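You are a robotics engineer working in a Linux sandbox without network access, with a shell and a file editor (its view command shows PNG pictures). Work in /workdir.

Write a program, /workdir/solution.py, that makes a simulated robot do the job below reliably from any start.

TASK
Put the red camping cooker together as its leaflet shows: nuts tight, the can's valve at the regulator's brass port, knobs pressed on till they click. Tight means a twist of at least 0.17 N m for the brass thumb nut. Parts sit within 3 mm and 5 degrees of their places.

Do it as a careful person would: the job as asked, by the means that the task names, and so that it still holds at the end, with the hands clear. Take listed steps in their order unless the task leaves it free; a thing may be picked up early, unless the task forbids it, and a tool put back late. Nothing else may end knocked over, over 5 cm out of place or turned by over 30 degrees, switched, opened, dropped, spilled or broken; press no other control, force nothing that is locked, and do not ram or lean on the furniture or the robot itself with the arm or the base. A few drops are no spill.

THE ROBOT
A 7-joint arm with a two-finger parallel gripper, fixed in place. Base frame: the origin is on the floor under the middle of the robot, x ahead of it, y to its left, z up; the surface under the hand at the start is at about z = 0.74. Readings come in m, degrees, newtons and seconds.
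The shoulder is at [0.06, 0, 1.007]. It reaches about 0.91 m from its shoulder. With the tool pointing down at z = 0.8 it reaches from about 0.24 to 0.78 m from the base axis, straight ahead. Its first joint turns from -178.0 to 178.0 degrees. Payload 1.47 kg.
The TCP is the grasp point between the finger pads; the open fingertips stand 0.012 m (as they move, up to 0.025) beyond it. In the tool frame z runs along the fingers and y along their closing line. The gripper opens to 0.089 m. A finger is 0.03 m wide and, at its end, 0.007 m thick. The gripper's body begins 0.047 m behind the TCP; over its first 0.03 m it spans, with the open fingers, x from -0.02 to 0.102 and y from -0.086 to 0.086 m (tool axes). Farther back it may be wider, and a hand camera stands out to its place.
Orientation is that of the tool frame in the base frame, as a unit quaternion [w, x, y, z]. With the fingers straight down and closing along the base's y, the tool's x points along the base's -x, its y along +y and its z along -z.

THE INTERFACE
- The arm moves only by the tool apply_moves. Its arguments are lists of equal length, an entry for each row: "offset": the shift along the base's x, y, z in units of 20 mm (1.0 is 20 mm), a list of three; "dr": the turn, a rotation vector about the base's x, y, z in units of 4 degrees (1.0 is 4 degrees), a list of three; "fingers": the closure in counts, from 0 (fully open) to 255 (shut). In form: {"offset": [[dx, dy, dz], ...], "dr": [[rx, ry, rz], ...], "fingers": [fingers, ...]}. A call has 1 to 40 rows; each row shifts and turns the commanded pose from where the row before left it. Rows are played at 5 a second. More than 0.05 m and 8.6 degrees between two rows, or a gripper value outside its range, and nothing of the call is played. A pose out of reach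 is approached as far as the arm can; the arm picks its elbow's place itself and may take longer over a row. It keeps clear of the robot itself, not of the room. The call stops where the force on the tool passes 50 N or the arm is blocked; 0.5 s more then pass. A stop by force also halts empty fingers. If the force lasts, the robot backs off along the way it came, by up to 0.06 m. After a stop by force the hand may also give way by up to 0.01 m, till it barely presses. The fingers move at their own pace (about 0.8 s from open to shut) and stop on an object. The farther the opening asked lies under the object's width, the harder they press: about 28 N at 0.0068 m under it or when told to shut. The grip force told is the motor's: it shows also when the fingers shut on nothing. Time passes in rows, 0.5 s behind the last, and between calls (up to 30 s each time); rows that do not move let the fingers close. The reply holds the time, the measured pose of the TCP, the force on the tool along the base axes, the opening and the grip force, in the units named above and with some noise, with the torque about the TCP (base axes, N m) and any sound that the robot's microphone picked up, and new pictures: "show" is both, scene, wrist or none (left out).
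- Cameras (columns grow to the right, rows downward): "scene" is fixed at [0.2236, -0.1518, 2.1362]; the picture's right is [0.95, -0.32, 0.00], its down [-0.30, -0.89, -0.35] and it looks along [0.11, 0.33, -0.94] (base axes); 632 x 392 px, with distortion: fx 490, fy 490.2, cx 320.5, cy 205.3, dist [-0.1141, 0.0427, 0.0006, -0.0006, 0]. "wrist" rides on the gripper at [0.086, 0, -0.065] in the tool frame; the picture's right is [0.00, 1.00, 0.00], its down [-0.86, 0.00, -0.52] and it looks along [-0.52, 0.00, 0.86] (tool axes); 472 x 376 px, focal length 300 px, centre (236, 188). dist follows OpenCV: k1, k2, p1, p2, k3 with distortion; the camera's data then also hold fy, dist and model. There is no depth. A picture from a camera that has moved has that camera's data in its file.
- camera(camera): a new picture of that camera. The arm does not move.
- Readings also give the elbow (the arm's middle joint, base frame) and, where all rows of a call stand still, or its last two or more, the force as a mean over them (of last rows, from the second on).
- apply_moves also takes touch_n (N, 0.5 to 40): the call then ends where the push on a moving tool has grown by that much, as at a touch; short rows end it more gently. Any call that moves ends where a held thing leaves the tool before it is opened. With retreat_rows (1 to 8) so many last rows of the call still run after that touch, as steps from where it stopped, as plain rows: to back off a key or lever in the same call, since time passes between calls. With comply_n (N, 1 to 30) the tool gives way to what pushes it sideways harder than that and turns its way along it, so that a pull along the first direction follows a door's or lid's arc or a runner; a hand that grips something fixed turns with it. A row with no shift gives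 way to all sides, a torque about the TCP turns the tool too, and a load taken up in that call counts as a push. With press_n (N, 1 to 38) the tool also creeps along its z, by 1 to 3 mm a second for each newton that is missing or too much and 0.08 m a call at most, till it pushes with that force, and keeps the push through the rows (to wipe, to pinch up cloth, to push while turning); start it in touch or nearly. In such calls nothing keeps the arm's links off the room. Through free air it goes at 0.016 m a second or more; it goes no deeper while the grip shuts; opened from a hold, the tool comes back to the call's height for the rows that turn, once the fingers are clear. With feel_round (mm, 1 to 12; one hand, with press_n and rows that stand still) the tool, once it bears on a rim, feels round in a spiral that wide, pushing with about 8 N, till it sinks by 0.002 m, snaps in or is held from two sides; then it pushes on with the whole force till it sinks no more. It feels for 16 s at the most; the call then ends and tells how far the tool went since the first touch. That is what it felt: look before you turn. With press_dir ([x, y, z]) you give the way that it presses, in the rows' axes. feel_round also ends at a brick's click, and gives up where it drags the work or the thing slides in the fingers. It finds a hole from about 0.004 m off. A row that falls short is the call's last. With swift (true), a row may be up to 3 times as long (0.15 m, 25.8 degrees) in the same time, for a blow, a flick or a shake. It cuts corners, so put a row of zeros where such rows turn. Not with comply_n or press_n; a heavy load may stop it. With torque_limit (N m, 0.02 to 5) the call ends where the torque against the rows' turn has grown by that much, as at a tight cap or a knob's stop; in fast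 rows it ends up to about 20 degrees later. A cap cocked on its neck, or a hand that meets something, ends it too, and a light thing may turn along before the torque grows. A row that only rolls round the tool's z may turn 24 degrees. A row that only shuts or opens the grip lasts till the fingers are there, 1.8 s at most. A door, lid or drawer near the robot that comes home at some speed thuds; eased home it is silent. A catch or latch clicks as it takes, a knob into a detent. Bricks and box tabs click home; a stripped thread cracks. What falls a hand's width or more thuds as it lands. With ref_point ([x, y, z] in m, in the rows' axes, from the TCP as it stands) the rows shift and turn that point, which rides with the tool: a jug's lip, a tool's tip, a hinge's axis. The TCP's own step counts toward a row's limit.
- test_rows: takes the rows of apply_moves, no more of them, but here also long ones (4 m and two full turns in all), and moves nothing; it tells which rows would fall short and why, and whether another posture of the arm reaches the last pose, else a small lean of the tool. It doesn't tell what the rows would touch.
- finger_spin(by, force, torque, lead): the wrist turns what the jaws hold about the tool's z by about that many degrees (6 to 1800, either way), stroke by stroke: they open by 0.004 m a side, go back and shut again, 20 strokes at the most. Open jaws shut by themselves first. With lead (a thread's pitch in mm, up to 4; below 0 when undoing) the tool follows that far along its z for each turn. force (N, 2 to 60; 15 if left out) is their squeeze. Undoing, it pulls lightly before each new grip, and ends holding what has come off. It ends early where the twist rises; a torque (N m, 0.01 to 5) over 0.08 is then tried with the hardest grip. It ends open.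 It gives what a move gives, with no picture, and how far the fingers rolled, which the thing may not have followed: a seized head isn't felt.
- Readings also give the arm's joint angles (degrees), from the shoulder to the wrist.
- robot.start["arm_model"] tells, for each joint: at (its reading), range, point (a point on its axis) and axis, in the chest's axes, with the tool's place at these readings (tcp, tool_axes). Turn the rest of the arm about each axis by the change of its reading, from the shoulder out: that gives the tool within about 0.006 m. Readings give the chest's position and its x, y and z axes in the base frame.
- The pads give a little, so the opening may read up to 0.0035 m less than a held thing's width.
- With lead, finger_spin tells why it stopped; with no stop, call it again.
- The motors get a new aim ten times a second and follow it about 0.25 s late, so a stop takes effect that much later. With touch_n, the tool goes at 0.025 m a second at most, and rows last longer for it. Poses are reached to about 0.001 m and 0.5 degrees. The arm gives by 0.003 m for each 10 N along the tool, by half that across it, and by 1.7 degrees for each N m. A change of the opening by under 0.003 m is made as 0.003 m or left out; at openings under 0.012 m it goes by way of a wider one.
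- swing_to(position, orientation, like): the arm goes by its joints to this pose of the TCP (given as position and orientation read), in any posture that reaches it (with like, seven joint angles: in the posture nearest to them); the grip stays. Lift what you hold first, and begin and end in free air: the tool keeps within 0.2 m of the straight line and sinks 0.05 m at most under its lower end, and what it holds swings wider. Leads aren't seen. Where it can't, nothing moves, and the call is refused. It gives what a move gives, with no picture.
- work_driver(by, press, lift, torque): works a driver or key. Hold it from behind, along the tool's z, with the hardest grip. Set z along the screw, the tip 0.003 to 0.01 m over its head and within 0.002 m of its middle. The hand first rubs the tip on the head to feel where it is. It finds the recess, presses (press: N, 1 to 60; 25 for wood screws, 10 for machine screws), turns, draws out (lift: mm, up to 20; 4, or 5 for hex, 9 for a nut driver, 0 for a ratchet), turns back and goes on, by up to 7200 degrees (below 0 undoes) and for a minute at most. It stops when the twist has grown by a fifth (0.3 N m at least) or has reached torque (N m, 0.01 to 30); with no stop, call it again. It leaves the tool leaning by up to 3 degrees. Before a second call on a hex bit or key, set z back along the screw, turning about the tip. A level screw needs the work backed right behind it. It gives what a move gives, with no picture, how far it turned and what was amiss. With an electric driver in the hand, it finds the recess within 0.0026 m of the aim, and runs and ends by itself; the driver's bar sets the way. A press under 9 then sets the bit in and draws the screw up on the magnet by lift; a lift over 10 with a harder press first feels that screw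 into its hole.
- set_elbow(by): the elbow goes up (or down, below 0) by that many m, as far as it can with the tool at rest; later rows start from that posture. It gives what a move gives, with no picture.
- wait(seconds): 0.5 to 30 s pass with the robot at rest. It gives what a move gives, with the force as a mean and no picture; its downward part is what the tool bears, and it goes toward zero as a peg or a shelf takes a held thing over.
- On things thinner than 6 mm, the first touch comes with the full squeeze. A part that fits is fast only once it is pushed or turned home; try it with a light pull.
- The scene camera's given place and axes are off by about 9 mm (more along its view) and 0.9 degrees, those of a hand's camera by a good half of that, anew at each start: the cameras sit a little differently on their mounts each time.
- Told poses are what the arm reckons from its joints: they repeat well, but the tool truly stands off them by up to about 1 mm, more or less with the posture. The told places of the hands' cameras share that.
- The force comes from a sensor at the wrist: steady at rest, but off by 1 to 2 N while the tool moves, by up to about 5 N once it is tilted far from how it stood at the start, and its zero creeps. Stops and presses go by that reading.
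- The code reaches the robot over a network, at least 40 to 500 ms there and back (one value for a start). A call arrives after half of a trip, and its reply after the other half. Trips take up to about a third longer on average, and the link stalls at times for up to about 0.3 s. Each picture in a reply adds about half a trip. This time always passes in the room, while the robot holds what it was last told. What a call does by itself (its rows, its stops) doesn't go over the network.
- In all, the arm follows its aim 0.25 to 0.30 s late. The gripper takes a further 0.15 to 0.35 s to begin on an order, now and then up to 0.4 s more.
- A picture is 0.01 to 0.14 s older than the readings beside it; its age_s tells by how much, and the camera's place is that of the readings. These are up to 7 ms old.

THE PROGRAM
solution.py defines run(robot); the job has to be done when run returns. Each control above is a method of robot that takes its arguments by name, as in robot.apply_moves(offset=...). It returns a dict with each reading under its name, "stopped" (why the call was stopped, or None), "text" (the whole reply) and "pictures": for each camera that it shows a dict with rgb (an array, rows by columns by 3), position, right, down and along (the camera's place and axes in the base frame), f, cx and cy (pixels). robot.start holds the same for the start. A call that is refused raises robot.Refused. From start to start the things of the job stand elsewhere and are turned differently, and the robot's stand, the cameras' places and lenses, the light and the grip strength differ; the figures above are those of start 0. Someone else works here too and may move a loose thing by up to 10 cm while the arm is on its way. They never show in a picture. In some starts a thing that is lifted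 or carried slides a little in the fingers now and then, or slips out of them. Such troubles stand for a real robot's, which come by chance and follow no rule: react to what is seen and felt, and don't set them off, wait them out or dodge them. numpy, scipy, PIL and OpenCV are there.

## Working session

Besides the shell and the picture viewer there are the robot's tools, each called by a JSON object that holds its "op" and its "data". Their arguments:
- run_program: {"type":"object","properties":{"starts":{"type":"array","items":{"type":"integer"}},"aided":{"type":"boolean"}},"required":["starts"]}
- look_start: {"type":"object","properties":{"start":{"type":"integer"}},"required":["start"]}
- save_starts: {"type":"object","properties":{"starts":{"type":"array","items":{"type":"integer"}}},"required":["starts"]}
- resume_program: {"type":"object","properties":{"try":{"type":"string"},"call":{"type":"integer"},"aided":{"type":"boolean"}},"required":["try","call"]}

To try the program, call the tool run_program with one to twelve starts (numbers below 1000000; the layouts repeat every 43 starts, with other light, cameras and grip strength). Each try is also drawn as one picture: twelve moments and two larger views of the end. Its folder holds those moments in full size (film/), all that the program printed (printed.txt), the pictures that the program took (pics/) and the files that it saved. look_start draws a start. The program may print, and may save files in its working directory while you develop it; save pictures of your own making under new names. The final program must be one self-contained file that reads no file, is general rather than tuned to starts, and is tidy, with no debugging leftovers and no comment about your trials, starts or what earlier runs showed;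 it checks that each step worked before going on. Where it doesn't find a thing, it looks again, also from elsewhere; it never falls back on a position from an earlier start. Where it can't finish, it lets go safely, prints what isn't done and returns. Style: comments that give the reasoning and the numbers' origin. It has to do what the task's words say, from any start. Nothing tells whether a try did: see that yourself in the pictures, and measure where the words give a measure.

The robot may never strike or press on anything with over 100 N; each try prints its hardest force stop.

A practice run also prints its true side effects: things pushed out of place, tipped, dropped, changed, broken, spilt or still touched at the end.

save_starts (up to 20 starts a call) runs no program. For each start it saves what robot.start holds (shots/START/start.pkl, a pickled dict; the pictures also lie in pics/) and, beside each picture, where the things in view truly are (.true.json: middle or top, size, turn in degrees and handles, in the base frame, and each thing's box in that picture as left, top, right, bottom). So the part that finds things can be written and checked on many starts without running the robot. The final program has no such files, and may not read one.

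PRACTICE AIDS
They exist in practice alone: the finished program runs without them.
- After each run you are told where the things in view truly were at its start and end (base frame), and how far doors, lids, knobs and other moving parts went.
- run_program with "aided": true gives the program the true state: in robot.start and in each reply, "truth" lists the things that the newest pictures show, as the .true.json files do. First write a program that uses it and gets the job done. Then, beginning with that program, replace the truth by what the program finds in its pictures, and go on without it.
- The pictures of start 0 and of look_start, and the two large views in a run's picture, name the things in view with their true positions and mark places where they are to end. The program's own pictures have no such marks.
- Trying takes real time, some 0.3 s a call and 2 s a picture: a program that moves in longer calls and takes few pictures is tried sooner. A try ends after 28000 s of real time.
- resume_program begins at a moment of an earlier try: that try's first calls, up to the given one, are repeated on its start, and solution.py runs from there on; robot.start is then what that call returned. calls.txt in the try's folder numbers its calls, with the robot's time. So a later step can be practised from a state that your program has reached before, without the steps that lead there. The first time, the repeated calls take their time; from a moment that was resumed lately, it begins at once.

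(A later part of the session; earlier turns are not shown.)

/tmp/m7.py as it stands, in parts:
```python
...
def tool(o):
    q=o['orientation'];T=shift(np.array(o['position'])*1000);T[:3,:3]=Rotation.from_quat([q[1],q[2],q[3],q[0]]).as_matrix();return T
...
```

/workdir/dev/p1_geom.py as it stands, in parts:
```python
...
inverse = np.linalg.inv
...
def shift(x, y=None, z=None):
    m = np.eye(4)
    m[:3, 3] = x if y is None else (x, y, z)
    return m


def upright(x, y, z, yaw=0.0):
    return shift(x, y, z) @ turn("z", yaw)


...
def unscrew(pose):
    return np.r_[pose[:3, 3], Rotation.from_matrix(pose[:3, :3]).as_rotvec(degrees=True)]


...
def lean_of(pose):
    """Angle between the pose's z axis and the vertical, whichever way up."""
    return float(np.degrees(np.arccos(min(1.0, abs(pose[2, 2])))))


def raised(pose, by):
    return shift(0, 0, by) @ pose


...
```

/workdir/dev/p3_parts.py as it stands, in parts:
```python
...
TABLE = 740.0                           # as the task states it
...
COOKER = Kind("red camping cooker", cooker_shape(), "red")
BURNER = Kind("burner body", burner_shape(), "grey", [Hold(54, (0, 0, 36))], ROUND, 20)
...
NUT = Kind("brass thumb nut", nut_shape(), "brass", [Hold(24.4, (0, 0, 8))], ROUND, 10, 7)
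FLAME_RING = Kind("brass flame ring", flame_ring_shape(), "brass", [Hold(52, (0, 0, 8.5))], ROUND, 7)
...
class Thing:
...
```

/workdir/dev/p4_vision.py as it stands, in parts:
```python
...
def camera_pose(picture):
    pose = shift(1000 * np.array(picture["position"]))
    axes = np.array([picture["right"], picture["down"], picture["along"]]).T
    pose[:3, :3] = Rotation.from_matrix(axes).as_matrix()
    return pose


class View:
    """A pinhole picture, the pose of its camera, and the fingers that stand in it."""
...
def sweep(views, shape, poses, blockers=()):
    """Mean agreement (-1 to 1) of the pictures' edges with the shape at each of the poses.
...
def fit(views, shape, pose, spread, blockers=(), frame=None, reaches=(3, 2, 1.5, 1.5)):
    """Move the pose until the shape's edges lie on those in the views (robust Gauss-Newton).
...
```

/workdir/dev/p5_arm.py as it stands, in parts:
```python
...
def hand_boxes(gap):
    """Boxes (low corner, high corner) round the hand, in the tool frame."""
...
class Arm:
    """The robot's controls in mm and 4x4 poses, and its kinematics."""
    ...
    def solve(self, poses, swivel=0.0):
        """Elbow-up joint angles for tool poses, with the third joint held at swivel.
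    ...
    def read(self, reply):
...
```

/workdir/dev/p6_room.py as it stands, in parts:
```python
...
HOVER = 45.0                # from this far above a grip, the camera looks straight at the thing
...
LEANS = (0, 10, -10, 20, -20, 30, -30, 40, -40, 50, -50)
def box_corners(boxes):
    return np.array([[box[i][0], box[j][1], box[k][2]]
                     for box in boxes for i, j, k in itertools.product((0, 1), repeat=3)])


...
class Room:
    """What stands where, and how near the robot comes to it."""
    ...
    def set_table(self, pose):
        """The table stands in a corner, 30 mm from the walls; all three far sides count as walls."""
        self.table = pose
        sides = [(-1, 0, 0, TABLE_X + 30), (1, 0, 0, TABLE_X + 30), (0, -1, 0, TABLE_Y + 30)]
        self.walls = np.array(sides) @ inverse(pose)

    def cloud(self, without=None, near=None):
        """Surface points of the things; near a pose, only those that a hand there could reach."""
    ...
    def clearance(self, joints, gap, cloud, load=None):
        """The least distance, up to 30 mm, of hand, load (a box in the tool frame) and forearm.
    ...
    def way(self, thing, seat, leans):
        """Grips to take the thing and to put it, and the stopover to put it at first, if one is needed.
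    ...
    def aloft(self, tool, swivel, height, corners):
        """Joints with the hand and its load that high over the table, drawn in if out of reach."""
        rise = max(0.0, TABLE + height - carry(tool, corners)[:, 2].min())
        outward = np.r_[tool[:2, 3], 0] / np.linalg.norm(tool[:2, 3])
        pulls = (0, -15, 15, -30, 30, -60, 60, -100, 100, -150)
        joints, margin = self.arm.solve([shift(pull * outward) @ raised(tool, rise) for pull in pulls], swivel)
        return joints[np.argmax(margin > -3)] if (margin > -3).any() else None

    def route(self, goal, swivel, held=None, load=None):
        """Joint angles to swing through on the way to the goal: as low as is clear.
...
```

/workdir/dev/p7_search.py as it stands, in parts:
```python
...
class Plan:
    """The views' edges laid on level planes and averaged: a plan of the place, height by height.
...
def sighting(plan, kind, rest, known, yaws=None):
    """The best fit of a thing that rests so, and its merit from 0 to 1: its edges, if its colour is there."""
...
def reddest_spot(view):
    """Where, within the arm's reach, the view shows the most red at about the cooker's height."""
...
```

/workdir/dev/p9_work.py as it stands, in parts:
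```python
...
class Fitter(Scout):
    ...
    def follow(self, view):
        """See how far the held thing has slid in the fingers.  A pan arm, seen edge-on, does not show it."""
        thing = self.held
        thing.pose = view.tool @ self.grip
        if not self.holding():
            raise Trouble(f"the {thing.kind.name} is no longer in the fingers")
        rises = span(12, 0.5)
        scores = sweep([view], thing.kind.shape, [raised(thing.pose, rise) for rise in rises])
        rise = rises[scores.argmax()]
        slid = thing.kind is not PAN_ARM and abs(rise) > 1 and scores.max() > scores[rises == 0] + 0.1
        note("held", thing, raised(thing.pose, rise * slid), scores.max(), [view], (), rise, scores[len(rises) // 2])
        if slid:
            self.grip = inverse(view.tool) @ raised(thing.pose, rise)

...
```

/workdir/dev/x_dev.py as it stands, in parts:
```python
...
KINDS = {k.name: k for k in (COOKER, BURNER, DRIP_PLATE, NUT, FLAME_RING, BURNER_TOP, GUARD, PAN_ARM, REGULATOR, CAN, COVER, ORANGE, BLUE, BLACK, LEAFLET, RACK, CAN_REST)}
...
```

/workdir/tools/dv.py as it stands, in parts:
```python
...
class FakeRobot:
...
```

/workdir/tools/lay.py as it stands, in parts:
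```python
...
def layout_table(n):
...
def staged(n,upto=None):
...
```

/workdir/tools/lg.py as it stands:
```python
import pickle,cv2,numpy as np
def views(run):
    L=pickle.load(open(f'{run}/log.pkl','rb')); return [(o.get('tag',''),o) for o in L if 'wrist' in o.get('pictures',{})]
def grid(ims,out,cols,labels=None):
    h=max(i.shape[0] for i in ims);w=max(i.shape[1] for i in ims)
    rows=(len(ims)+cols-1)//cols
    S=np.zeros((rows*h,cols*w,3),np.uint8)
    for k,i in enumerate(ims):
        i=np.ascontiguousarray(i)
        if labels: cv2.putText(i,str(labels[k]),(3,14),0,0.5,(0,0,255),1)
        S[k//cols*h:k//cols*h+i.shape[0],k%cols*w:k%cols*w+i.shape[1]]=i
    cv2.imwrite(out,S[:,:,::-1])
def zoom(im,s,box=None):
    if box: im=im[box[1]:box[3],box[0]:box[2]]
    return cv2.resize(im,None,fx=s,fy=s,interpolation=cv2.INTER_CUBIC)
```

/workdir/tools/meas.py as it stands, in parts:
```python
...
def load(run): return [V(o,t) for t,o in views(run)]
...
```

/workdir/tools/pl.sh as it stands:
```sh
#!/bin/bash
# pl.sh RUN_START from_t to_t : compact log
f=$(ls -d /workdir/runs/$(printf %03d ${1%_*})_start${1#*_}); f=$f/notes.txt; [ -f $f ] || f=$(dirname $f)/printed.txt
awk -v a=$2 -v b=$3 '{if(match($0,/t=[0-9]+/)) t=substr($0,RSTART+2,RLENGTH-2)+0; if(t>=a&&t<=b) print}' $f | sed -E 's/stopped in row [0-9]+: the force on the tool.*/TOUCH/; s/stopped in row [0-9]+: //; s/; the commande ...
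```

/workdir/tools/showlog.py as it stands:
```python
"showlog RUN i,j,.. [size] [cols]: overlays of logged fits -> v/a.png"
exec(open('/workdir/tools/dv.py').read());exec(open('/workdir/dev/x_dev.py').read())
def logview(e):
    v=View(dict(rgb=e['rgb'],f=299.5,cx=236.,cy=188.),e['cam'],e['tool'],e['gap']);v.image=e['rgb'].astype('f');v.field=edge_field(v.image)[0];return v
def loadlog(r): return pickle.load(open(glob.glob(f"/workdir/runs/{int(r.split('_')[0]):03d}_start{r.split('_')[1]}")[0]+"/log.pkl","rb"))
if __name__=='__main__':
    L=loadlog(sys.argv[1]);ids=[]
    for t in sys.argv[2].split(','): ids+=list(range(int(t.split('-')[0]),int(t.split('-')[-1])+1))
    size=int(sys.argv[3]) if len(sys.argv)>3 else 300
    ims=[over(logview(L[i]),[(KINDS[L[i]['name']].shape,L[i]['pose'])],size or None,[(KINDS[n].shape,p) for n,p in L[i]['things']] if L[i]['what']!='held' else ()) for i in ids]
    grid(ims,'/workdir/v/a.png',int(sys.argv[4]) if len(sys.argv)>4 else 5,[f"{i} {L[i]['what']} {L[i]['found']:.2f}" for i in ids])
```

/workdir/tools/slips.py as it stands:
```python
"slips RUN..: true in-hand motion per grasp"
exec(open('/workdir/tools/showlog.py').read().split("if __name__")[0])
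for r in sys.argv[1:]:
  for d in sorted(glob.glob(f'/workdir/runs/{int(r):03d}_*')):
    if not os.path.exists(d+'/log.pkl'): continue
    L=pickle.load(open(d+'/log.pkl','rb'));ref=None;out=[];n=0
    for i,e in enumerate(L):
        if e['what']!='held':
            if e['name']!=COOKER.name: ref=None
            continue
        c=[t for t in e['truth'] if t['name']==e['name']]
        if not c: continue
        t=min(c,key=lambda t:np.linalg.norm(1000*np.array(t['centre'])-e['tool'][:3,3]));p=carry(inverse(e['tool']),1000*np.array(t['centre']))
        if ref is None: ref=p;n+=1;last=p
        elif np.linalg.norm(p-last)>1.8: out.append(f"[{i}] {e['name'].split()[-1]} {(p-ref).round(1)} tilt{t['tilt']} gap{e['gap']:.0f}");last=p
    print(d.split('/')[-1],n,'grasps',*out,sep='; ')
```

```bash
cd /workdir; sed -i 's/scores.max() > scores\[rises == 0\] + 0.1/scores.max() > scores[len(rises) \/\/ 2] + 0.1/' dev/p9_work.py; cat runs/019_start27/notes.txt; tools/pl.sh 19_4 560 700 | tail -22; for s in 2 3 12; do echo == $s; grep -E "sits|TROUBLE|SEATED|early" runs/019_start$s/notes.txt | sed -E 's/ +/ /g; s/-0\. /0. /g' | cut -c1-110; done
```

```text
  t=7 cooker [546.4 -73.6 740.   -0.    0.  -90. ] 0.43
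  t=12 cooker [547.1 -73.8 740.   -0.   -0.  -91. ] 0.38
  t=19 cooker [ 572.5  105.9  740.     0.     0.  -106.2] 0.22
  t=23 cooker [546.9 -76.7 740.   -0.    0.  -90. ] 0.44
  t=29 cooker [547.2 -67.  740.    0.   -0.  -89.8] 0.50
  t=36 cooker [374.  281.3 740.   -0.   -0.    0.2] 0.15
t=39 cpu 3.972904619
 t=577 spin 852.50 the twist at the wrist rose to the torque asked for None 233.00 -13.70
 [39] t=585 refit red camping cooker d=[-0.1 -0.2 -0.3 0. 0. 0.1] f=0.87 gap=36.5 T[ 0. -0.3 0.4] tilt0/0 yaw-0
 [40] t=585 refit brass thumb nut d=[ 0.1 0. 0. -0.2 -0.4 0. ] f=0.81 gap=36.5 T[ 0. -0.4 0.9] tilt0/0
 t=585 sits brass thumb nut [ 0. 0.1 0. 0.4 -0.2 0. ] 0.81
 t=585 way brass flame ring (0, 20) 4.20 2.59 False
 t=589 TROUBLE the arm found no clear way to a pose
 t=593 way brass flame ring (0, 20) 4.20 2.59 False
 t=596 TROUBLE the arm found no clear way to a pose
 t=599 way brass flame ring (0, 20) 4.20 2.59 False
 t=602 TROUBLE the arm found no clear way to a pose
 t=605 way brass flame ring (0, 20) 4.20 2.59 False
 t=608 TROUBLE the arm found no clear way to a pose
t=614 cpu 47.208379743
== 2
 t=115 sits burner body [-0.1 0.3 0.2 -0.3 0. 0. ] 0.87
 t=154 sits steel drip plate [-0.2 1.1 0.4 0. 0. 0.2] 0.90
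 t=351 sits brass thumb nut [ 0. -0.1 -0.2 -0.2 0.4 0. ] 0.77
 t=549 sits brass thumb nut [ 0.2 0.2 -0.1 0.4 -0.2 0. ] 0.85
 t=587 sits brass flame ring [-0.2 0.8 -0.1 -0.3 -0.2 0. ] 0.87
 t=624 sits black burner top [-0.4 0.5 0.1 0.7 0. -0.1] 0.83
 t=664 sits wind guard ring [ 0.1 -0.5 -0.1 0.3 -0.2 0. ] 0.86
 t=705 sits black pan arm [ 0.4 -0.1 -0.8 -0.1 0.6 0.1] 0.76
 t=747 sits black pan arm [0. -1. -0.8 -0.7 0.5 0.5] 0.84
 t=809 sits black pan arm [-0.4 -0.5 0.3 -1. 0.5 0.1] 0.81
 t=852 sits black pan arm [-0.2 -0.6 -0.3 -1. 0.9 0.4] 0.78
 t=890 sits gas regulator [ 0. 0.1 0.3 -0.2 0.2 0.5] 0.81
 t=929 sits slim butane can [-0.4 -0.4 0.8 -0.1 -0.1 -0.1] 0.86
 t=982 sits red bay cover [ 1.7 -1. 0.1 -0.2 0.7 -1. ] 0.57
 t=1037 sits orange spark button [-0.1 -0.1 0.8 0.1 0.3 0. ] 0.95
 t=1093 sits blue lock knob [0.1 0.1 0.2 0.6 0.5 0. ] 0.84
 t=1147 sits black gas knob [ 0.3 -0.1 -0.1 -0.4 1.3 0. ] 0.69
== 3
 t=140 sits burner body [0. -0.5 0.5 -0.2 -0.3 0. ] 0.83
 t=185 sits steel drip plate [-0.2 0.2 0.5 0.1 -0.1 -0.1] 0.87
 t=390 sits brass thumb nut [-0.5 0.4 0.1 1.8 0.8 0. ] 0.75
 t=604 sits brass thumb nut [-0.4 0.1 0.2 0. -0.2 0. ] 0.85
 t=650 sits brass flame ring [ 0.2 0.4 0. -0.3 0.6 0. ] 0.85
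 t=696 sits black burner top [0. 1. -0.2 0.8 -0.4 -0.1] 0.78
 t=740 sits wind guard ring [-0.8 -0.1 -0.2 0.4 0.5 -0.1] 0.81
 t=788 sits black pan arm [-0.2 0.5 -0.8 0.8 1.1 -0.5] 0.70
 t=840 sits black pan arm [ 0.2 -1.3 -0.7 -0.9 0.4 0.2] 0.80
 t=894 sits black pan arm [-0.3 -1. -0.5 -1.4 -0.1 0.5] 0.81
 t=1011 sits black pan arm [-0.2 1.6 -0.3 1.8 0.5 0. ] 0.88
 t=1056 sits gas regulator [-0.1 -0.2 0.9 -0.3 -0.1 0. ] 0.83
 t=1101 sits slim butane can [-0.9 -0.1 1.6 0. 0. 0. ] 0.91
 t=1164 sits red bay cover [ 1.2 -3.8 0.6 0. 0.2 -0.3] 0.66
 t=1164 NOT SEATED
 t=1228 sits orange spark button [-0.2 -0.4 0.8 -0.2 -0.5 0. ] 0.94
 t=1296 TROUBLE the blue lock knob does not click
 t=1356 sits blue lock knob [-0.1 -0.3 0.2 0.2 0.4 -0.1] 0.81
 t=1420 sits black gas knob [0. 0.6 1.2 0.2 0.2 0. ] 0.71
== 12
 t=135 sits burner body [ 0.8 0.4 0.2 -0.3 -0.6 0. ] 0.74
 t=173 sits steel drip plate [-0.4 0.8 0.5 0. -0.2 -0.2] 0.80
 t=186 TROUBLE the brass thumb nut has moved away
 t=416 sits brass thumb nut [-0.5 -0.1 -0.3 0.1 1.6 0. ] 0.75
 t=661 sits brass thumb nut [-0.1 -0.1 0. -0.2 -0.1 0. ] 0.78
 t=702 sits brass flame ring [-0.4 -0.2 0.1 -0.2 1.6 0. ] 0.70
 t=745 sits black burner top [ 0.2 0.7 -0.4 -0.3 -1.6 -0.1] 0.66
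 t=783 sits wind guard ring [-0.6 0.1 -1. 0.1 -0.5 0. ] 0.65
 t=825 sits black pan arm [ 0.7 1.2 -0.9 1.2 0.2 0. ] 0.65
 t=874 sits black pan arm [ 0.3 -0.8 -1.5 -0.7 0.2 0.3] 0.73
 t=924 sits black pan arm [-0.1 0.3 -1.3 0.4 1.2 -0.1] 0.77
 t=976 sits black pan arm [ 0.5 1.1 -1.4 1.2 0.7 -0.2] 0.74
 t=1017 sits gas regulator [ 0.1 0. 0.8 -0.6 -0.1 -0.5] 0.66
 t=1057 sits slim butane can [-0.7 -0.1 1.3 -0.3 0. -0.1] 0.86
 t=1106 sits red bay cover [-1.1 -1.6 -0.2 0. 0.7 0.4] 0.70
 t=1170 sits orange spark button [-0.5 -0.6 -0.2 0.2 -0.9 0. ] 0.77
 t=1232 sits blue lock knob [-0.4 -0.3 -0.6 0.5 1.3 0. ] 0.77
 t=1291 sits black gas knob [ 0. 0.5 0.2 -1.3 0.3 0. ] 0.64
```

```bash
cd /workdir && tools/pl.sh 19_12 1000 1300 | grep -vE "refit (gas|slim|red bay|orange|blue|black)" | cut -c1-140 | tail -62; python tools/slips.py 19
```

```text
 [135] t=1042 refit red camping cooker d=[ 0.1 0.1 0. 0. 0. 0. ] f=0.59 gap=50.0 T[-0.6 -0.6 -0.8] tilt0/0 yaw-0
 t=1048 lowered [0.5 0.3 1.3] [ 0.3 -0.5 0.4] TOUCH
 [136] t=1057 refit red camping cooker d=[-0.3 -0.2 0.1 0. 0. -0.1] f=0.59 gap=55.6 T[-0.3 -0.4 -0.8] tilt0/0 yaw-0
 t=1057 sits slim butane can [-0.7 -0.1 1.3 -0.3 0. -0.1] 0.86
 t=1057 way red bay cover (270, 0) 1.90 0.26 False
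 [141] t=1073 held red bay cover d=[0. -0.3 0. -0.6 0. 0.1] f=0.00 gap=14.0 T[0.1 0.2 0.1] tilt0/1 yaw-0
 [142] t=1080 held red bay cover d=[ 0. 0. 0. 0. 0. -0.] f=0.51 gap=14.0 T[0.1 0.5 0. ] tilt1/0 yaw-0 0.00 0.51
 [143] t=1080 refit red camping cooker d=[ 0. -0.4 0.7 0. 0. -0.4] f=0.59 gap=14.0 T[-0.3 0. -1.5] tilt0/0 yaw0
 [144] t=1082 held red bay cover d=[0. 0. 0. 0. 0. 0.] f=0.49 gap=14.0 T[0. 0.5 0.3] tilt0/0 yaw0 0.00 0.49
 [145] t=1082 refit red camping cooker d=[ 0.2 -0.4 -0.1 0. 0. 0. ] f=0.56 gap=14.0 T[-0.6 0.4 -1.5] tilt0/0 yaw0
 t=1087 lowered [-0.4 0.3 2.9] [-0.6 0.4 -0.6] TOUCH
 t=1097 felt [-2.1 1.2 -0.7] [0. 0.6 6.3] it sank and bears again, or is held from two sides None
 [146] t=1106 refit red camping cooker d=[-0.3 0.6 -0.4 0. 0. 0.2] f=0.38 gap=18.4 T[-0.3 -0.2 -1.1] tilt0/0 yaw-0
 t=1106 sits red bay cover [-1.1 -1.6 -0.2 0. 0.7 0.4] 0.70
 t=1106 way orange spark button (0, 0) 0.23 0.39 False
 [151] t=1121 held orange spark button d=[ 0.4 0.4 0. 0.3 -0.2 -0.3] f=0.00 gap=21.6 
 [152] t=1133 held orange spark button d=[ 0. 0. 0. 0. 0. -0.] f=0.37 gap=21.6 0.00 0.37
 [153] t=1133 refit red camping cooker d=[-0.3 -0.4 -0.1 0. 0. 0.2] f=0.52 gap=21.6 T[-0.3 0.8 -1.3] tilt0/0 yaw-0
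 [154] t=1135 held orange spark button d=[ 0. 0. 0. 0. 0. 0.] f=0.43 gap=21.6 0.00 0.43
 [155] t=1135 refit red camping cooker d=[ 0. 0.1 0.1 0. 0. 0.1] f=0.56 gap=21.6 T[-0.3 0.7 -1.4] tilt0/0 yaw-0
 t=1139 lowered [0.5 0.4 9.1] [ 0.2 -0.6 0.5] TOUCH
 t=1142 felt [0.1 1. 0.2] [-1.4 -1.7 5.4] it sank and bears again, or is held from two sides None
 t=1152 on knob [0.6 0.5 2.3] [0.6 0. 4. ] 
 t=1154 press 12 [0.7 0.6 2.1] [-2.8 -0.8 11.3] None None
 t=1157 press 20 [0.8 0.6 2. ] [-6.8 -2.2 19.7] None None
 t=1160 press 28 [0.8 0.6 1.8] [-10.4 -3.4 27.4] None None
 t=1162 heard snap
 t=1162 press 34 [0.6 0.6 1.1] [-13.3 -4.6 33.4] None snap
 [156] t=1170 refit red camping cooker d=[0. 0.4 -0.3 0. 0. 0.1] f=0.52 gap=26.8 T[-0.3 0.3 -1.1] tilt0/0 yaw-0
 t=1170 sits orange spark button [-0.5 -0.6 -0.2 0.2 -0.9 0. ] 0.77
 t=1170 way blue lock knob (0, 0) 0.25 0.46 False
 [161] t=1186 held blue lock knob d=[ 0.1 0.1 0. -0.4 0.1 -0.5] f=0.00 gap=26.4 
 [162] t=1195 held blue lock knob d=[ 0. 0. 0. 0. 0. -0.] f=0.45 gap=26.4 0.50 0.42
 [163] t=1195 refit red camping cooker d=[ 0. 0.1 -0.1 0. 0. -0.1] f=0.59 gap=26.4 T[-0.3 0.2 -1. ] tilt0/0 yaw-0
 [164] t=1198 held blue lock knob d=[ 0. 0. 0. 0. 0. -0.] f=0.39 gap=26.4 0.00 0.39
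 [165] t=1198 refit red camping cooker d=[ 0.1 0. -0.1 0. 0. 0. ] f=0.49 gap=26.4 T[-0.4 0.2 -0.9] tilt0/0 yaw-0
 t=1201 lowered [ 0.4 -0.1 9. ] [ 0. -0.4 0.6] TOUCH
 t=1204 felt [-0.4 0.2 0.6] [-1.4 -0.5 6.6] it sank and bears again, or is held from two sides None
 t=1214 on knob [-0.1 0. 2.9] [-1.1 -0.4 4.8] 
 t=1217 press 12 [0. 0. 2.8] [-4.2 -0.6 11.5] None None
 t=1219 press 20 [0. 0. 2.7] [-8.1 -0.7 19.4] None None
 t=1222 press 28 [0.2 0. 2.5] [-11.8 -0.7 27.4] None None
 t=1224 heard snap
 t=1224 press 34 [0. -0.1 1.6] [-15.4 -1.1 33.3] None snap
 [166] t=1232 refit red camping cooker d=[ 0.1 0. 0.1 0. 0. -0.1] f=0.57 gap=30.8 T[-0.4 0.2 -1.1] tilt0/0 yaw-0
 t=1232 sits blue lock knob [-0.4 -0.3 -0.6 0.5 1.3 0. ] 0.77
 t=1232 way black gas knob (0, 0) 0.32 0.46 False
 [171] t=1248 held black gas knob d=[ 0.1 0. 0. -0.1 0. -0.5] f=0.00 gap=31.6 T[-0.2 0. 0.2] tilt0/0
 [172] t=1256 held black gas knob d=[ 0. 0. 0. 0. 0. -0.] f=0.47 gap=31.6 T[ 0. -0.4 0.5] tilt0/0 0.50 0.47
 [173] t=1256 refit red camping cooker d=[ 0.1 -0.6 -0.4 0. 0. -0.4] f=0.60 gap=31.6 T[-0.5 0.8 -0.7] tilt0/0 yaw0
 [174] t=1258 held black gas knob d=[ 0. 0. 0. 0. 0. -0.] f=0.43 gap=31.6 T[-0.1 0.2 0.6] tilt0/0 0.00 0.43
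 [175] t=1258 refit red camping cooker d=[ 0.2 -0.5 -0.1 0. 0. -0.2] f=0.67 gap=31.6 T[-0.7 1.3 -0.6] tilt0/0 yaw0
 t=1264 lowered [ 0.4 -0.1 1. ] [ 0.3 -0.2 0.5] TOUCH
 t=1274 on knob [ 0.1 0. 3.4] [ 0.8 -0.6 0.5] th
 t=1276 press 12 [ 0.6 0. 3.2] [-4.5 0.3 11.6] None None
 t=1278 press 20 [0.7 0.1 3.2] [-8.3 1. 19.4] None None
 t=1281 press 28 [ 0.7 0. 3. ] [-12.2 1.6 27.4] None None
 t=1284 heard snap
 t=1284 press 34 [0.5 0.3 2.1] [-15.3 2.6 33.5] None snap
 [176] t=1291 refit red camping cooker d=[-0.1 0.4 -0.2 0. 0. 0.2] f=0.56 gap=38.0 T[-0.6 0.9 -0.4] tilt0/0 yaw0
 t=1291 sits black gas knob [ 0. 0.5 0.2 -1.3 0.3 0. ] 0.64
t=1294 cpu 50.796646524
019_start12; 16; grasps
019_start2; 16; grasps
019_start27; 0; grasps
019_start3; 15; grasps
019_start4; 4; grasps
```

```bash
cd /workdir && tools/pl.sh 19_3 1101 1360 | grep -vE "refit (gas|slim|orange|black)|held (or|bl)" | cut -c1-130 | head -52;  tools/pl.sh 19_3 894 1011 | grep -vE "refit red|held" | cut -c1-130
```

```text
 [128] t=1101 refit red camping cooker d=[ 0.3 0.2 0.2 0. 0. 0. ] f=0.65 gap=55.4 T[ 0.4 0.1 -0.3] tilt0/0 yaw0
 t=1101 sits slim butane can [-0.9 -0.1 1.6 0. 0. 0. ] 0.91
 t=1101 way red bay cover (270, 0) 1.90 0.26 False
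 [130] t=1112 refit red bay cover d=[-0.9 0.1 0. 0. 0. 0.1] f=0.65 gap=26.3 T[0.3 0.2 0. ] tilt0/0 yaw0
 [131] t=1118 refit red bay cover d=[ 0.1 -0.2 0. 0. 0. 0. ] f=0.48 gap=26.3 T[0.2 0.5 0. ] tilt0/0 yaw0
 [132] t=1118 refit red bay cover d=[-0.4 0. -0.2 0. 0. 0. ] f=0.62 gap=26.3 T[0.5 0.5 0.3] tilt0/0 yaw0
 [133] t=1121 held red bay cover d=[0. -0.3 0. 0. 0. -0.1] f=0.00 gap=14.0 T[ 0.5 -0.2 0.3] tilt0/0 yaw0
 [134] t=1128 held red bay cover d=[ 0. 0. 0. 0. 0. -0.] f=0.58 gap=14.0 T[0.5 0.1 0.4] tilt0/0 yaw0 0.00 0.58
 [135] t=1128 refit red camping cooker d=[-0.1 0.4 -0.1 0. 0. -0.2] f=0.73 gap=14.0 T[ 0.5 -0.3 -0.1] tilt0/0 yaw1
 [136] t=1131 held red bay cover d=[ 0. 0. 0. 0. 0. -0.] f=0.58 gap=14.0 T[ 0.2 -0.2 1. ] tilt0/0 yaw0 0.50 0.58
 [137] t=1131 refit red camping cooker d=[ 0.3 -0.4 0. 0. 0. 0. ] f=0.75 gap=14.0 T[ 0.3 0.1 -0.1] tilt0/0 yaw1
 t=1135 lowered [-0.3 0.2 6.2] [-1.1 0. -0.7] TOUCH
 t=1153 felt [-4.6 -0.7 -0.6] [-2.2 -0.5 6.5] None None
 [138] t=1164 refit red camping cooker d=[ 0.1 -0.2 -0.2 0. 0. 0. ] f=0.16 gap=18.4 T[-2.8 -0.6 0.1] tilt0/0 yaw-0
 [139] t=1164 refit red bay cover d=[-3.8 -1.1 0.6 0.2 0. -0.3] f=0.66 gap=18.4 T[-0.3 0.3 0.8] tilt0/0 yaw-0
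 t=1164 sits red bay cover [ 1.2 -3.8 0.6 0. 0.2 -0.3] 0.66
 t=1164 NOT SEATED
 t=1164 way orange spark button (0, 0) 0.80 0.40 False
 [145] t=1191 refit red camping cooker d=[-1. -0.2 1.3 0. 0. -0.5] f=0.40 gap=20.9 T[-1.7 -0.7 -1.4] tilt0/0 yaw0
 [147] t=1194 refit red camping cooker d=[-0.8 -0.1 0.4 0. 0. -0.4] f=0.27 gap=20.9 T[-1.9 -0.8 -0.5] tilt0/0 yaw-0
 t=1198 lowered [ 0.6 -0.5 11. ] [-1. -0.1 0.6] TOUCH
 t=1203 felt [-1. 0.7 1.8] [-3.6 0.3 7.1] it sank and bears again, or is held from two sides None
 t=1214 on knob [ 0.1 -0.2 4.4] [-1.4 -0.2 1.5] th
 t=1216 press 12 [ 0.5 -0.1 4. ] [-6.1 -1.7 11.5] None None
 t=1219 heard snap
 t=1219 press 20 [ 0.4 -0.7 2.8] [-9.7 -2.9 19.1] None snap
 [148] t=1228 refit red camping cooker d=[-1.9 -0.5 0.5 0. 0. -0.7] f=0.58 gap=26.6 T[-0.9 -0.4 -0.6] tilt0/0 yaw0
 t=1228 sits orange spark button [-0.2 -0.4 0.8 -0.2 -0.5 0. ] 0.94
 t=1228 way blue lock knob (0, -10) 0.43 0.37 False
 [150] t=1240 refit blue lock knob d=[-0.7 0. -0.1 0. 0. 0. ] f=0.82 gap=38.9 
 [151] t=1246 refit blue lock knob d=[ 0.1 -0.2 0. 0. 0. 0. ] f=0.68 gap=38.9 
 [152] t=1246 refit blue lock knob d=[0. 0.1 0.1 0. 0. 0. ] f=0.75 gap=38.9 
 [155] t=1258 refit red camping cooker d=[-0.5 0.1 0. 0. 0. -0.1] f=0.67 gap=26.6 T[-0.3 -0.5 -0.6] tilt0/0 yaw0
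 [157] t=1260 refit red camping cooker d=[ 0.1 0. -0.1 0. 0. 0. ] f=0.60 gap=26.6 T[-0.4 -0.5 -0.4] tilt0/0 yaw0
 t=1265 lowered [ 0. -0.4 9.2] [-1.1 0.1 1. ] TOUCH
 t=1268 felt [-0.7 -0.1 1.6] [-2.5 0.3 6.9] it sank and bears again, or is held from two sides None
 t=1279 on knob [0.6 0.4 5.9] [-0.7 -0.1 3.3] th
 t=1281 press 12 [2.6 0.1 4.6] [-0.3 -0.5 10.6] None None
 t=1284 press 20 [2.6 0.1 4.6] [-4.5 -0.6 19.6] None None
 t=1287 press 28 [2.6 0.1 4.5] [-8.6 -0.5 27.7] None None
 t=1290 press 34 [ 2.7 0. 4.5] [-11.5 -0.5 33.5] None None
 t=1292 press 38 [ 2.7 -0.1 4.4] [-13.5 -0.5 37.6] None None
 t=1296 TROUBLE the blue lock knob does not click
 t=1300 way blue lock knob (0, 0) 2.47 0.47 False
 [158] t=1307 refit blue lock knob d=[-0.6 -0.2 0.4 0. 0. 0. ] f=0.82 gap=38.9 
 [159] t=1313 refit blue lock knob d=[-0.1 0.3 0. 0. 0. 0. ] f=0.59 gap=38.9 
 [160] t=1313 refit blue lock knob d=[ 0.3 -0.1 0.5 0. 0. 0. ] f=0.70 gap=38.9 
 [163] t=1321 refit red camping cooker d=[ 0.2 0.1 0.2 0. 0. 0. ] f=0.66 gap=26.6 T[-0.6 -0.6 -0.6] tilt0/0 yaw0
 [165] t=1323 refit red camping cooker d=[ 0. 0. 0. 0. 0. -0.] f=0.60 gap=26.6 T[-0.6 -0.5 -0.6] tilt0/0 yaw0
 t=1329 lowered [0.2 0.1 0.7] [-1.1 -0.4 1.6] TOUCH
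 t=1339 on knob [0. 0. 3.9] [-1.2 -0.3 1. ] th
 t=1342 press 12 [ 0.4 0. 3.7] [-6.1 -0.3 11.6] None None
 [99] t=894 refit black pan arm d=[ 1. 0.4 -0.5 1. -1. 0.5] f=0.81 gap=13.0 T[-1.7 0.2 -0.1] tilt0/1 yaw-1
 t=894 sits black pan arm [-0.3 -1. -0.5 -1.4 -0.1 0.5] 0.81
 t=960 racked [0.2 0.1 0.2 0.5] [array([ 0.2, -0.6, -3.2]), array([-1.3, 0.6, 0.3])]
 t=960 racked [0.3 0.1 0.1 0.2] [array([ 2.3, -0.2, 0.4]), array([-2.3, 1.1, 3.1])]
 found pan arm holder [ 384.7 -184.4 740. ] m=0.69 
 t=960 way black pan arm (180, 0) 0.54 0.42 False
 [100] t=975 refit black pan arm d=[ 0.1 0.3 0.7 0. 0. 0.3] f=0.75 gap=17.3 T[ 0. -0.2 -0.7] tilt0/0 yaw-0
 [101] t=981 refit black pan arm d=[-0.1 -0.2 0. 0. 0. -0.3] f=0.74 gap=17.3 T[ 0.1 0. -0.7] tilt0/0 yaw-0
 [102] t=981 refit black pan arm d=[ 0. 0.1 0.1 0. 0. 0. ] f=0.76 gap=17.3 T[ 0. -0.1 -0.8] tilt0/0 yaw-0
 t=1001 lowered [0.4 0.3 0.7] [-1. 0.2 0.7] TOUCH
 [109] t=1011 refit black pan arm d=[ 1.2 -1.1 -0.3 -1. -1.6 0. ] f=0.88 gap=13.0 T[-1. 0.5 -0.4] tilt0/2 yaw0
 t=1011 sits black pan arm [-0.2 1.6 -0.3 1.8 0.5 0. ] 0.88
 t=1011 way gas regulator (90, 0) 0.59 0.32 False
```

```bash
cd /workdir && cat > tools/ck.py <<'E'
"ck RUN: when the cooker truly moved"
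exec(open('/workdir/tools/showlog.py').read().split("if __name__")[0])
for d in sorted(glob.glob(f'/workdir/runs/{int(sys.argv[1]):03d}_*')):
    if not os.path.exists(d+'/log.pkl'): continue
    L=pickle.load(open(d+'/log.pkl','rb'));last=None;out=[];nm=''
    for i,e in enumerate(L):
        c=[t for t in e['truth'] if t['name']==COOKER.name]
        if c:
            p=1000*np.array(c[0]['centre'][:2])
            if last is None: last=p
            elif np.linalg.norm(p-last)>1.5: out.append(f"[{i}] {nm} {p-last}");last=p
        if e['name']!=COOKER.name: nm=e['name']
    print(d.split('/')[-1],*out)
E
python tools/ck.py 19; python tools/ck.py 18; I=$(grep -n "refit red bay" runs/019_start3/notes.txt | sed -E 's/.*\[([0-9]+)\] t=.*/\1/' | tr '\n' ',' | sed 's/,$//'); echo $I; python tools/showlog.py 19_3 $I 380 4
```

```text
019_start12
019_start2 [138] red bay cover [-2. -1.]
019_start27
019_start3 [138] red bay cover [-3. -2.]
019_start4
018_start18
018_start2
018_start3
018_start9
130,131,132,139
```

View /workdir/v/a.png

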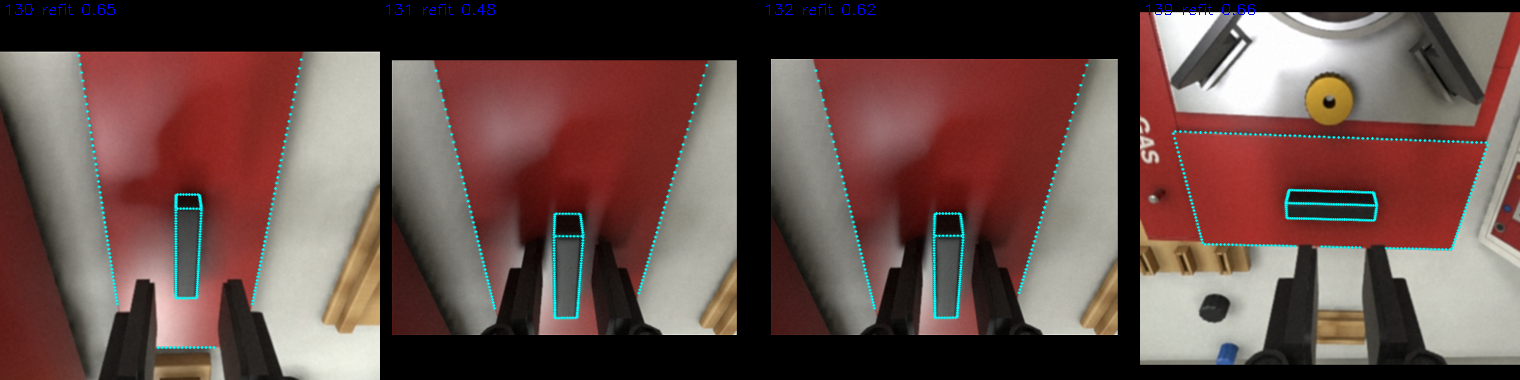

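```bash
cd /workdir && ls runs/019_start27/pics | head -20; cat tools/sv.py; python - <<'E'
import cv2,glob,sys
sys.path.insert(0,'tools')
from lg import grid
f=sorted(glob.glob('runs/019_start27/pics/*wrist.png'))
grid([cv2.imread(x)[...,::-1].copy() for x in f[:3]],'v/a.png',3,[x[-16:] for x in f[:3]])
E
```

```text
000_scene.json
000_scene.png
000_wrist.json
000_wrist.png
005_wrist.json
005_wrist.png
011_wrist.json
011_wrist.png
017_wrist.json
017_wrist.png
022_wrist.json
022_wrist.png
027_wrist.json
027_wrist.png
033_wrist.json
033_wrist.png
exec(open('/workdir/tools/dv.py').read())
SURV={int(p.split('start')[1].split('/')[0]):p for p in sorted(glob.glob('/workdir/runs/01[57]_start*/survey.pkl'))}
def survey(n):
    d=pickle.load(open(SURV[n],'rb'));return d
def truths(n,d=None):
    T={}
    for c in ('scene','wrist'):
        for t in json.load(open(f'/workdir/shots/{n}/pics/000_{c}.true.json'))['things']: T[t['name'],tuple(np.round(t['centre'],2))]=t
    for o in (d['rec'] if d else []):
        tr=o['truth']
        if isinstance(tr,dict): tr=tr.get('things',[])
        for t in tr or []:
            if not any(k[0]==t['name'] and np.linalg.norm(np.array(v['centre'])-t['centre'])<.005 for k,v in T.items()): T[t['name'],tuple(np.round(t['centre'],2))]=t
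    return list(T.values())
CAL=pickle.load(open('/workdir/dev/cal.pkl','rb'))
def sviews(n):
    d=survey(n);m,p=CAL[n];V=[oview(o,m) for o in d['rec']]
    return d,V[d['n']-6:],Thing(COOKER,p)
def ortho(views,frame,hx,hy,z=0,cell=2.):
    tot=0;cnt=1e-6
    pl=Plan(views,frame,hx,hy)
    for view,mask in zip(views,pl.masks):
        to_camera=(inverse(view.pose)@pl.corner@shift(0,0,z))[:3,[0,1,3]];lens=np.array([[view.f,0,view.centre[0]],[0,view.f,view.centre[1]],[0,0,1]])
        w=dict(M=lens@to_camera*(cell,cell,1),dsize=(int(2*hx/cell),int(2*hy/cell)),flags=cv2.INTER_LINEAR|cv2.WARP_INVERSE_MAP)
        s=cv2.warpPerspective(mask,**w)[...,None].astype('f');tot=tot+s*cv2.warpPerspective(view.image,**w);cnt=cnt+s
    return (tot/cnt).clip(0,255).astype('u1'),pl.corner
```

View /workdir/v/a.png

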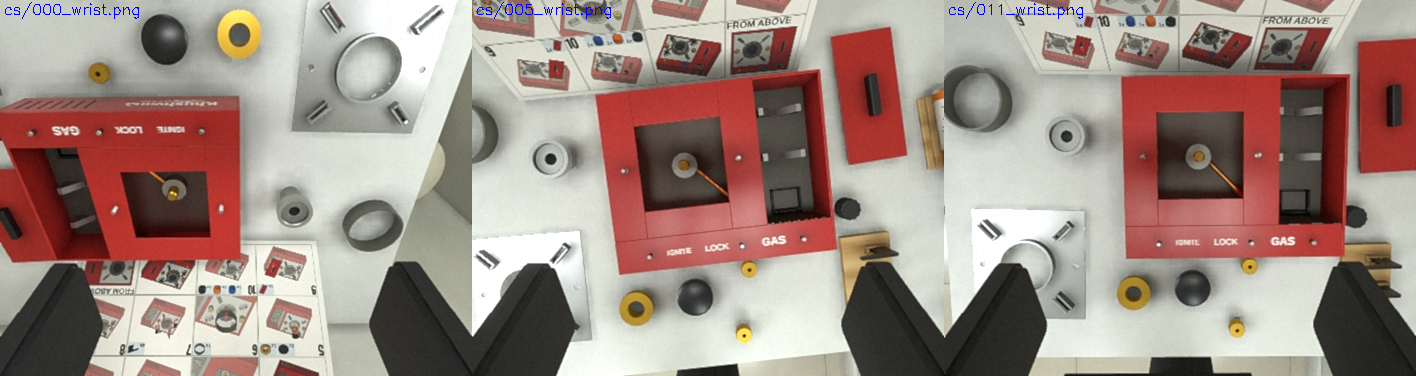

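```bash
cd /workdir && cat > /tmp/c.py <<'E'
exec(open('/workdir/tools/dv.py').read())
def pic(f):
    j=json.load(open(f.replace('.png','.json')));j['rgb']=cv2.imread(f)[...,::-1].copy();return j
print({k:v for k,v in pic('runs/019_start27/pics/005_wrist.png').items() if k!='rgb'})
for f in sorted(glob.glob('runs/019_start27/pics/*wrist.png'))[1:]+[sorted(glob.glob(d+'/pics/*wrist.png'))[1] for d in glob.glob('runs/019_start*') if '27' not in d]:
    p=pic(f);v=View(p,camera_pose(p));g=reddest_spot(v)
    if g is None: continue
    pose,m=sighting(Plan([v],upright(*g[:2],TABLE),350,350),COOKER,np.eye(4),[])
    q,found=fit([v],COOKER.shape,pose,np.array([3,3,8,1,1,1]),reaches=(5,4,3,2,1.5))
    print(f[9:],round(m,2),unscrew(inverse(pose)@q),round(found,2),sweep([v],COOKER.shape,[q]))
E
python /tmp/c.py
cat > /tmp/r.py <<'E'
exec(open('/workdir/tools/lay.py').read())
room,t,S,tp=staged(4,FLAME_RING)
pick,put,spot=room.way(t,S,LEANS);print(pick.stance,pick.swivel,pick.cost,put.cost)
goal=raised(t.pose@pick.hand,HOVER);q,m=room.arm.solve([goal],pick.swivel);print(q,m,goal[:3,3])
room.arm.gap=65
c=box_corners(hand_boxes(65))
for h in (75,110,150,220,300): print(h,room.aloft(goal,pick.swivel,h,c))
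E
python /tmp/r.py; grep -n -i "refus" runs/019_start4/calls.txt | head -3; tail -30 runs/019_start4/calls.txt | head -14 | tr '\n' ';'
```

```text
{'position': [0.5458, -0.0577, 1.2212], 'right': [-0.1061, -0.9944, 0.004], 'down': [-0.9932, 0.1061, 0.0492], 'along': [-0.0493, 0.0013, -0.9988], 'f': 299.5, 'cx': 236.0, 'cy': 188.0, 'age_s': 0.028}
start27/pics/005_wrist.png 0.43 [-2.16 -0.87 14.72  0.23  0.06  0.48] 0.97 [0.83]
start27/pics/011_wrist.png 0.42 [-4.08 -1.15 14.98  0.2   0.13  0.54] 0.96 [0.8]
start27/pics/017_wrist.png 0.19 [-1.65  0.39 -2.31  0.73 -0.07 -0.67] 0.23 [0.21]
start27/pics/022_wrist.png 0.43 [-6.02 -0.72 15.08  0.27  0.09  0.35] 0.86 [0.8]
start27/pics/027_wrist.png 0.45 [ 3.64 -2.44 12.76  0.54  0.45  0.35] 0.73 [0.77]
start18/pics/005_wrist.png 0.83 [ 0.07  0.16  2.37 -0.12  0.04 -0.01] 0.94 [0.83]
start9/pics/005_wrist.png 0.81 [ 1.29 -0.04 -4.64  0.18 -0.39 -0.11] 0.98 [0.84]
start2/pics/006_wrist.png 0.76 [-1.22 -0.03  5.94  0.14  0.79  0.03] 0.98 [0.85]
start22/pics/005_wrist.png 0.74 [-1.15 -1.35  6.62  0.31  0.36  0.31] 0.96 [0.84]
start4/pics/005_wrist.png 0.76 [ 0.67 -0.41 -5.81  0.12 -0.1  -0.13] 0.95 [0.83]
start12/pics/006_wrist.png 0.58 [-0.42  0.02 -9.19  0.3   0.09 -0.23] 0.97 [0.77]
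start3/pics/006_wrist.png 0.78 [-1.06 -0.26  4.18 -0.1   0.8   0.06] 0.98 [0.79]
(0, 20) 0 2.6867381808447854 2.323386791275156
[[   2.1   -9.     0.   152.3    9.    55.7 -164.2]] [3.8] [325.1  35.  819.6]
75 [   2.   -12.     0.   151.2    8.5   59.7 -163.6]
110 [   1.7  -16.6    0.   148.7    7.9   66.8 -162.6]
150 [   1.5  -20.6    0.   144.9    7.5   74.5 -161.7]
220 [   1.1  -24.6    0.   136.4    7.1   87.  -160.4]
300 [   0.8  -25.3    0.   123.8    7.1  100.2 -159.1]
159 401.6 s camera;160 403.4 s apply_moves;161 404.8 s swing_to;162 406.6 s swing_to;163 407.7 s apply_moves;164 407.9 s camera;165 409.7 s apply_moves;166 409.9 s camera;167 411.3 s apply_moves;168 414.0 s apply_moves;169 478.1 s finger_spin;170 541.4 s finger_spin;171 576.9 s finger_spin;172 578.2 s apply_moves;
```

```bash
cd /workdir && tail -16 runs/019_start4/calls.txt | tr '\n' ';'; cat > /tmp/r.py <<'E'
exec(open('/workdir/tools/lay.py').read());exec(open('/workdir/tools/showlog.py').read().split("if __name__")[0].split('\n',2)[2])
L=loadlog('19_4');e=L[-1]
room=Room(Arm(FakeRobot(4)));room.set_table(layout_table(4))
room.things=[Thing(KINDS[n],p) for n,p in e['things']]+[Thing(NUT,e['pose'])]
t=[x for x in room.things if x.kind is FLAME_RING][0];S=[x for x in room.things if x.kind is BURNER][0].pose@shift(0,0,47.3)
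pick,put,spot=room.way(t,S,LEANS);print(pick.stance,pick.swivel,pick.cost,put.cost)
goal=raised(t.pose@pick.hand,HOVER);q,m=room.arm.solve([goal],pick.swivel);print(q,m,goal[:3,3])
a=room.arm;a.gap=65;a.tool=e['tool'];a.joints=a.solve([a.tool])[0][0];print(a.joints,a.tool[:3,3],lean_of(a.tool))
cl=room.cloud();print('clear',room.clearance(a.joints,65,cl),room.clearance(q[0],65,cl))
c=box_corners(hand_boxes(65))
for h in (75,110,150,220,300): print(h,room.aloft(a.tool,0,h,c),room.aloft(goal,pick.swivel,h,c))
for z in (0,10,20,30,45,60,80): print(z,room.clearance(a.solve([raised(t.pose@pick.hand,z)],pick.swivel)[0][0],65,room.cloud(t)))
print(room.route(goal,pick.swivel))
E
python /tmp/r.py 2>&1 | tail -22
```

```text
173 580.3 s apply_moves;174 580.5 s camera;175 581.7 s swing_to;176 584.3 s swing_to;177 585.4 s apply_moves;178 585.5 s camera;179 588.9 s apply_moves;180 592.7 s apply_moves;181 595.5 s apply_moves;182 599.1 s apply_moves;183 601.7 s apply_moves;184 605.1 s apply_moves;185 607.5 s apply_moves;186 611.1 s apply_moves;187 612.4 s swing_to;188 613.5 s apply_moves;[[ 14.8 -30.3   0.  175.  -36.3  30.   90.7]] [0.] [326.3  34.9 819.6]
[ -9.9   2.1   0.  120.3   0.3  57.9 -99.4] [521.8 -79.8 932.6] 0.42463919517934406
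clear 30.0 11.479354909666796
75 [ -9.9   2.1   0.  120.3   0.3  57.9 -99.4] [ 15.4 -31.    0.  171.6 -32.6  33.5  87. ]
110 [ -9.9   2.1   0.  120.3   0.3  57.9 -99.4] [ 16.5 -33.8   0.  166.9 -27.6  40.5  81.8]
150 [ -9.9   2.1   0.  120.3   0.3  57.9 -99.4] [ 16.4 -31.6   0.  158.5 -24.7  46.   77.6]
220 [ -9.9  -0.4   0.  115.2   0.3  65.6 -99.4] [ 16.3 -28.2   0.  144.4 -21.3  55.7  72.2]
300 [ -9.9  -1.9   0.  103.7   0.3  78.5 -99.3] [ 17.4 -30.3   0.  133.1 -19.   68.8  68.1]
0 7.196360919496556
10 10.041613560612518
20 9.50770116968775
30 11.479354442122712
45 11.479354909666796
60 11.479355377209856
80 24.89913388523479
Traceback (most recent call last):
  File "/tmp/r.py", line 13, in <module>
    print(room.route(goal,pick.swivel))
          ~~~~~~~~~~^^^^^^^^^^^^^^^^^^
  File "/workdir/dev/p6_room.py", line 223, in route
    raise NoWay("there is no clear way for the arm")
NoWay: there is no clear way for the arm
```

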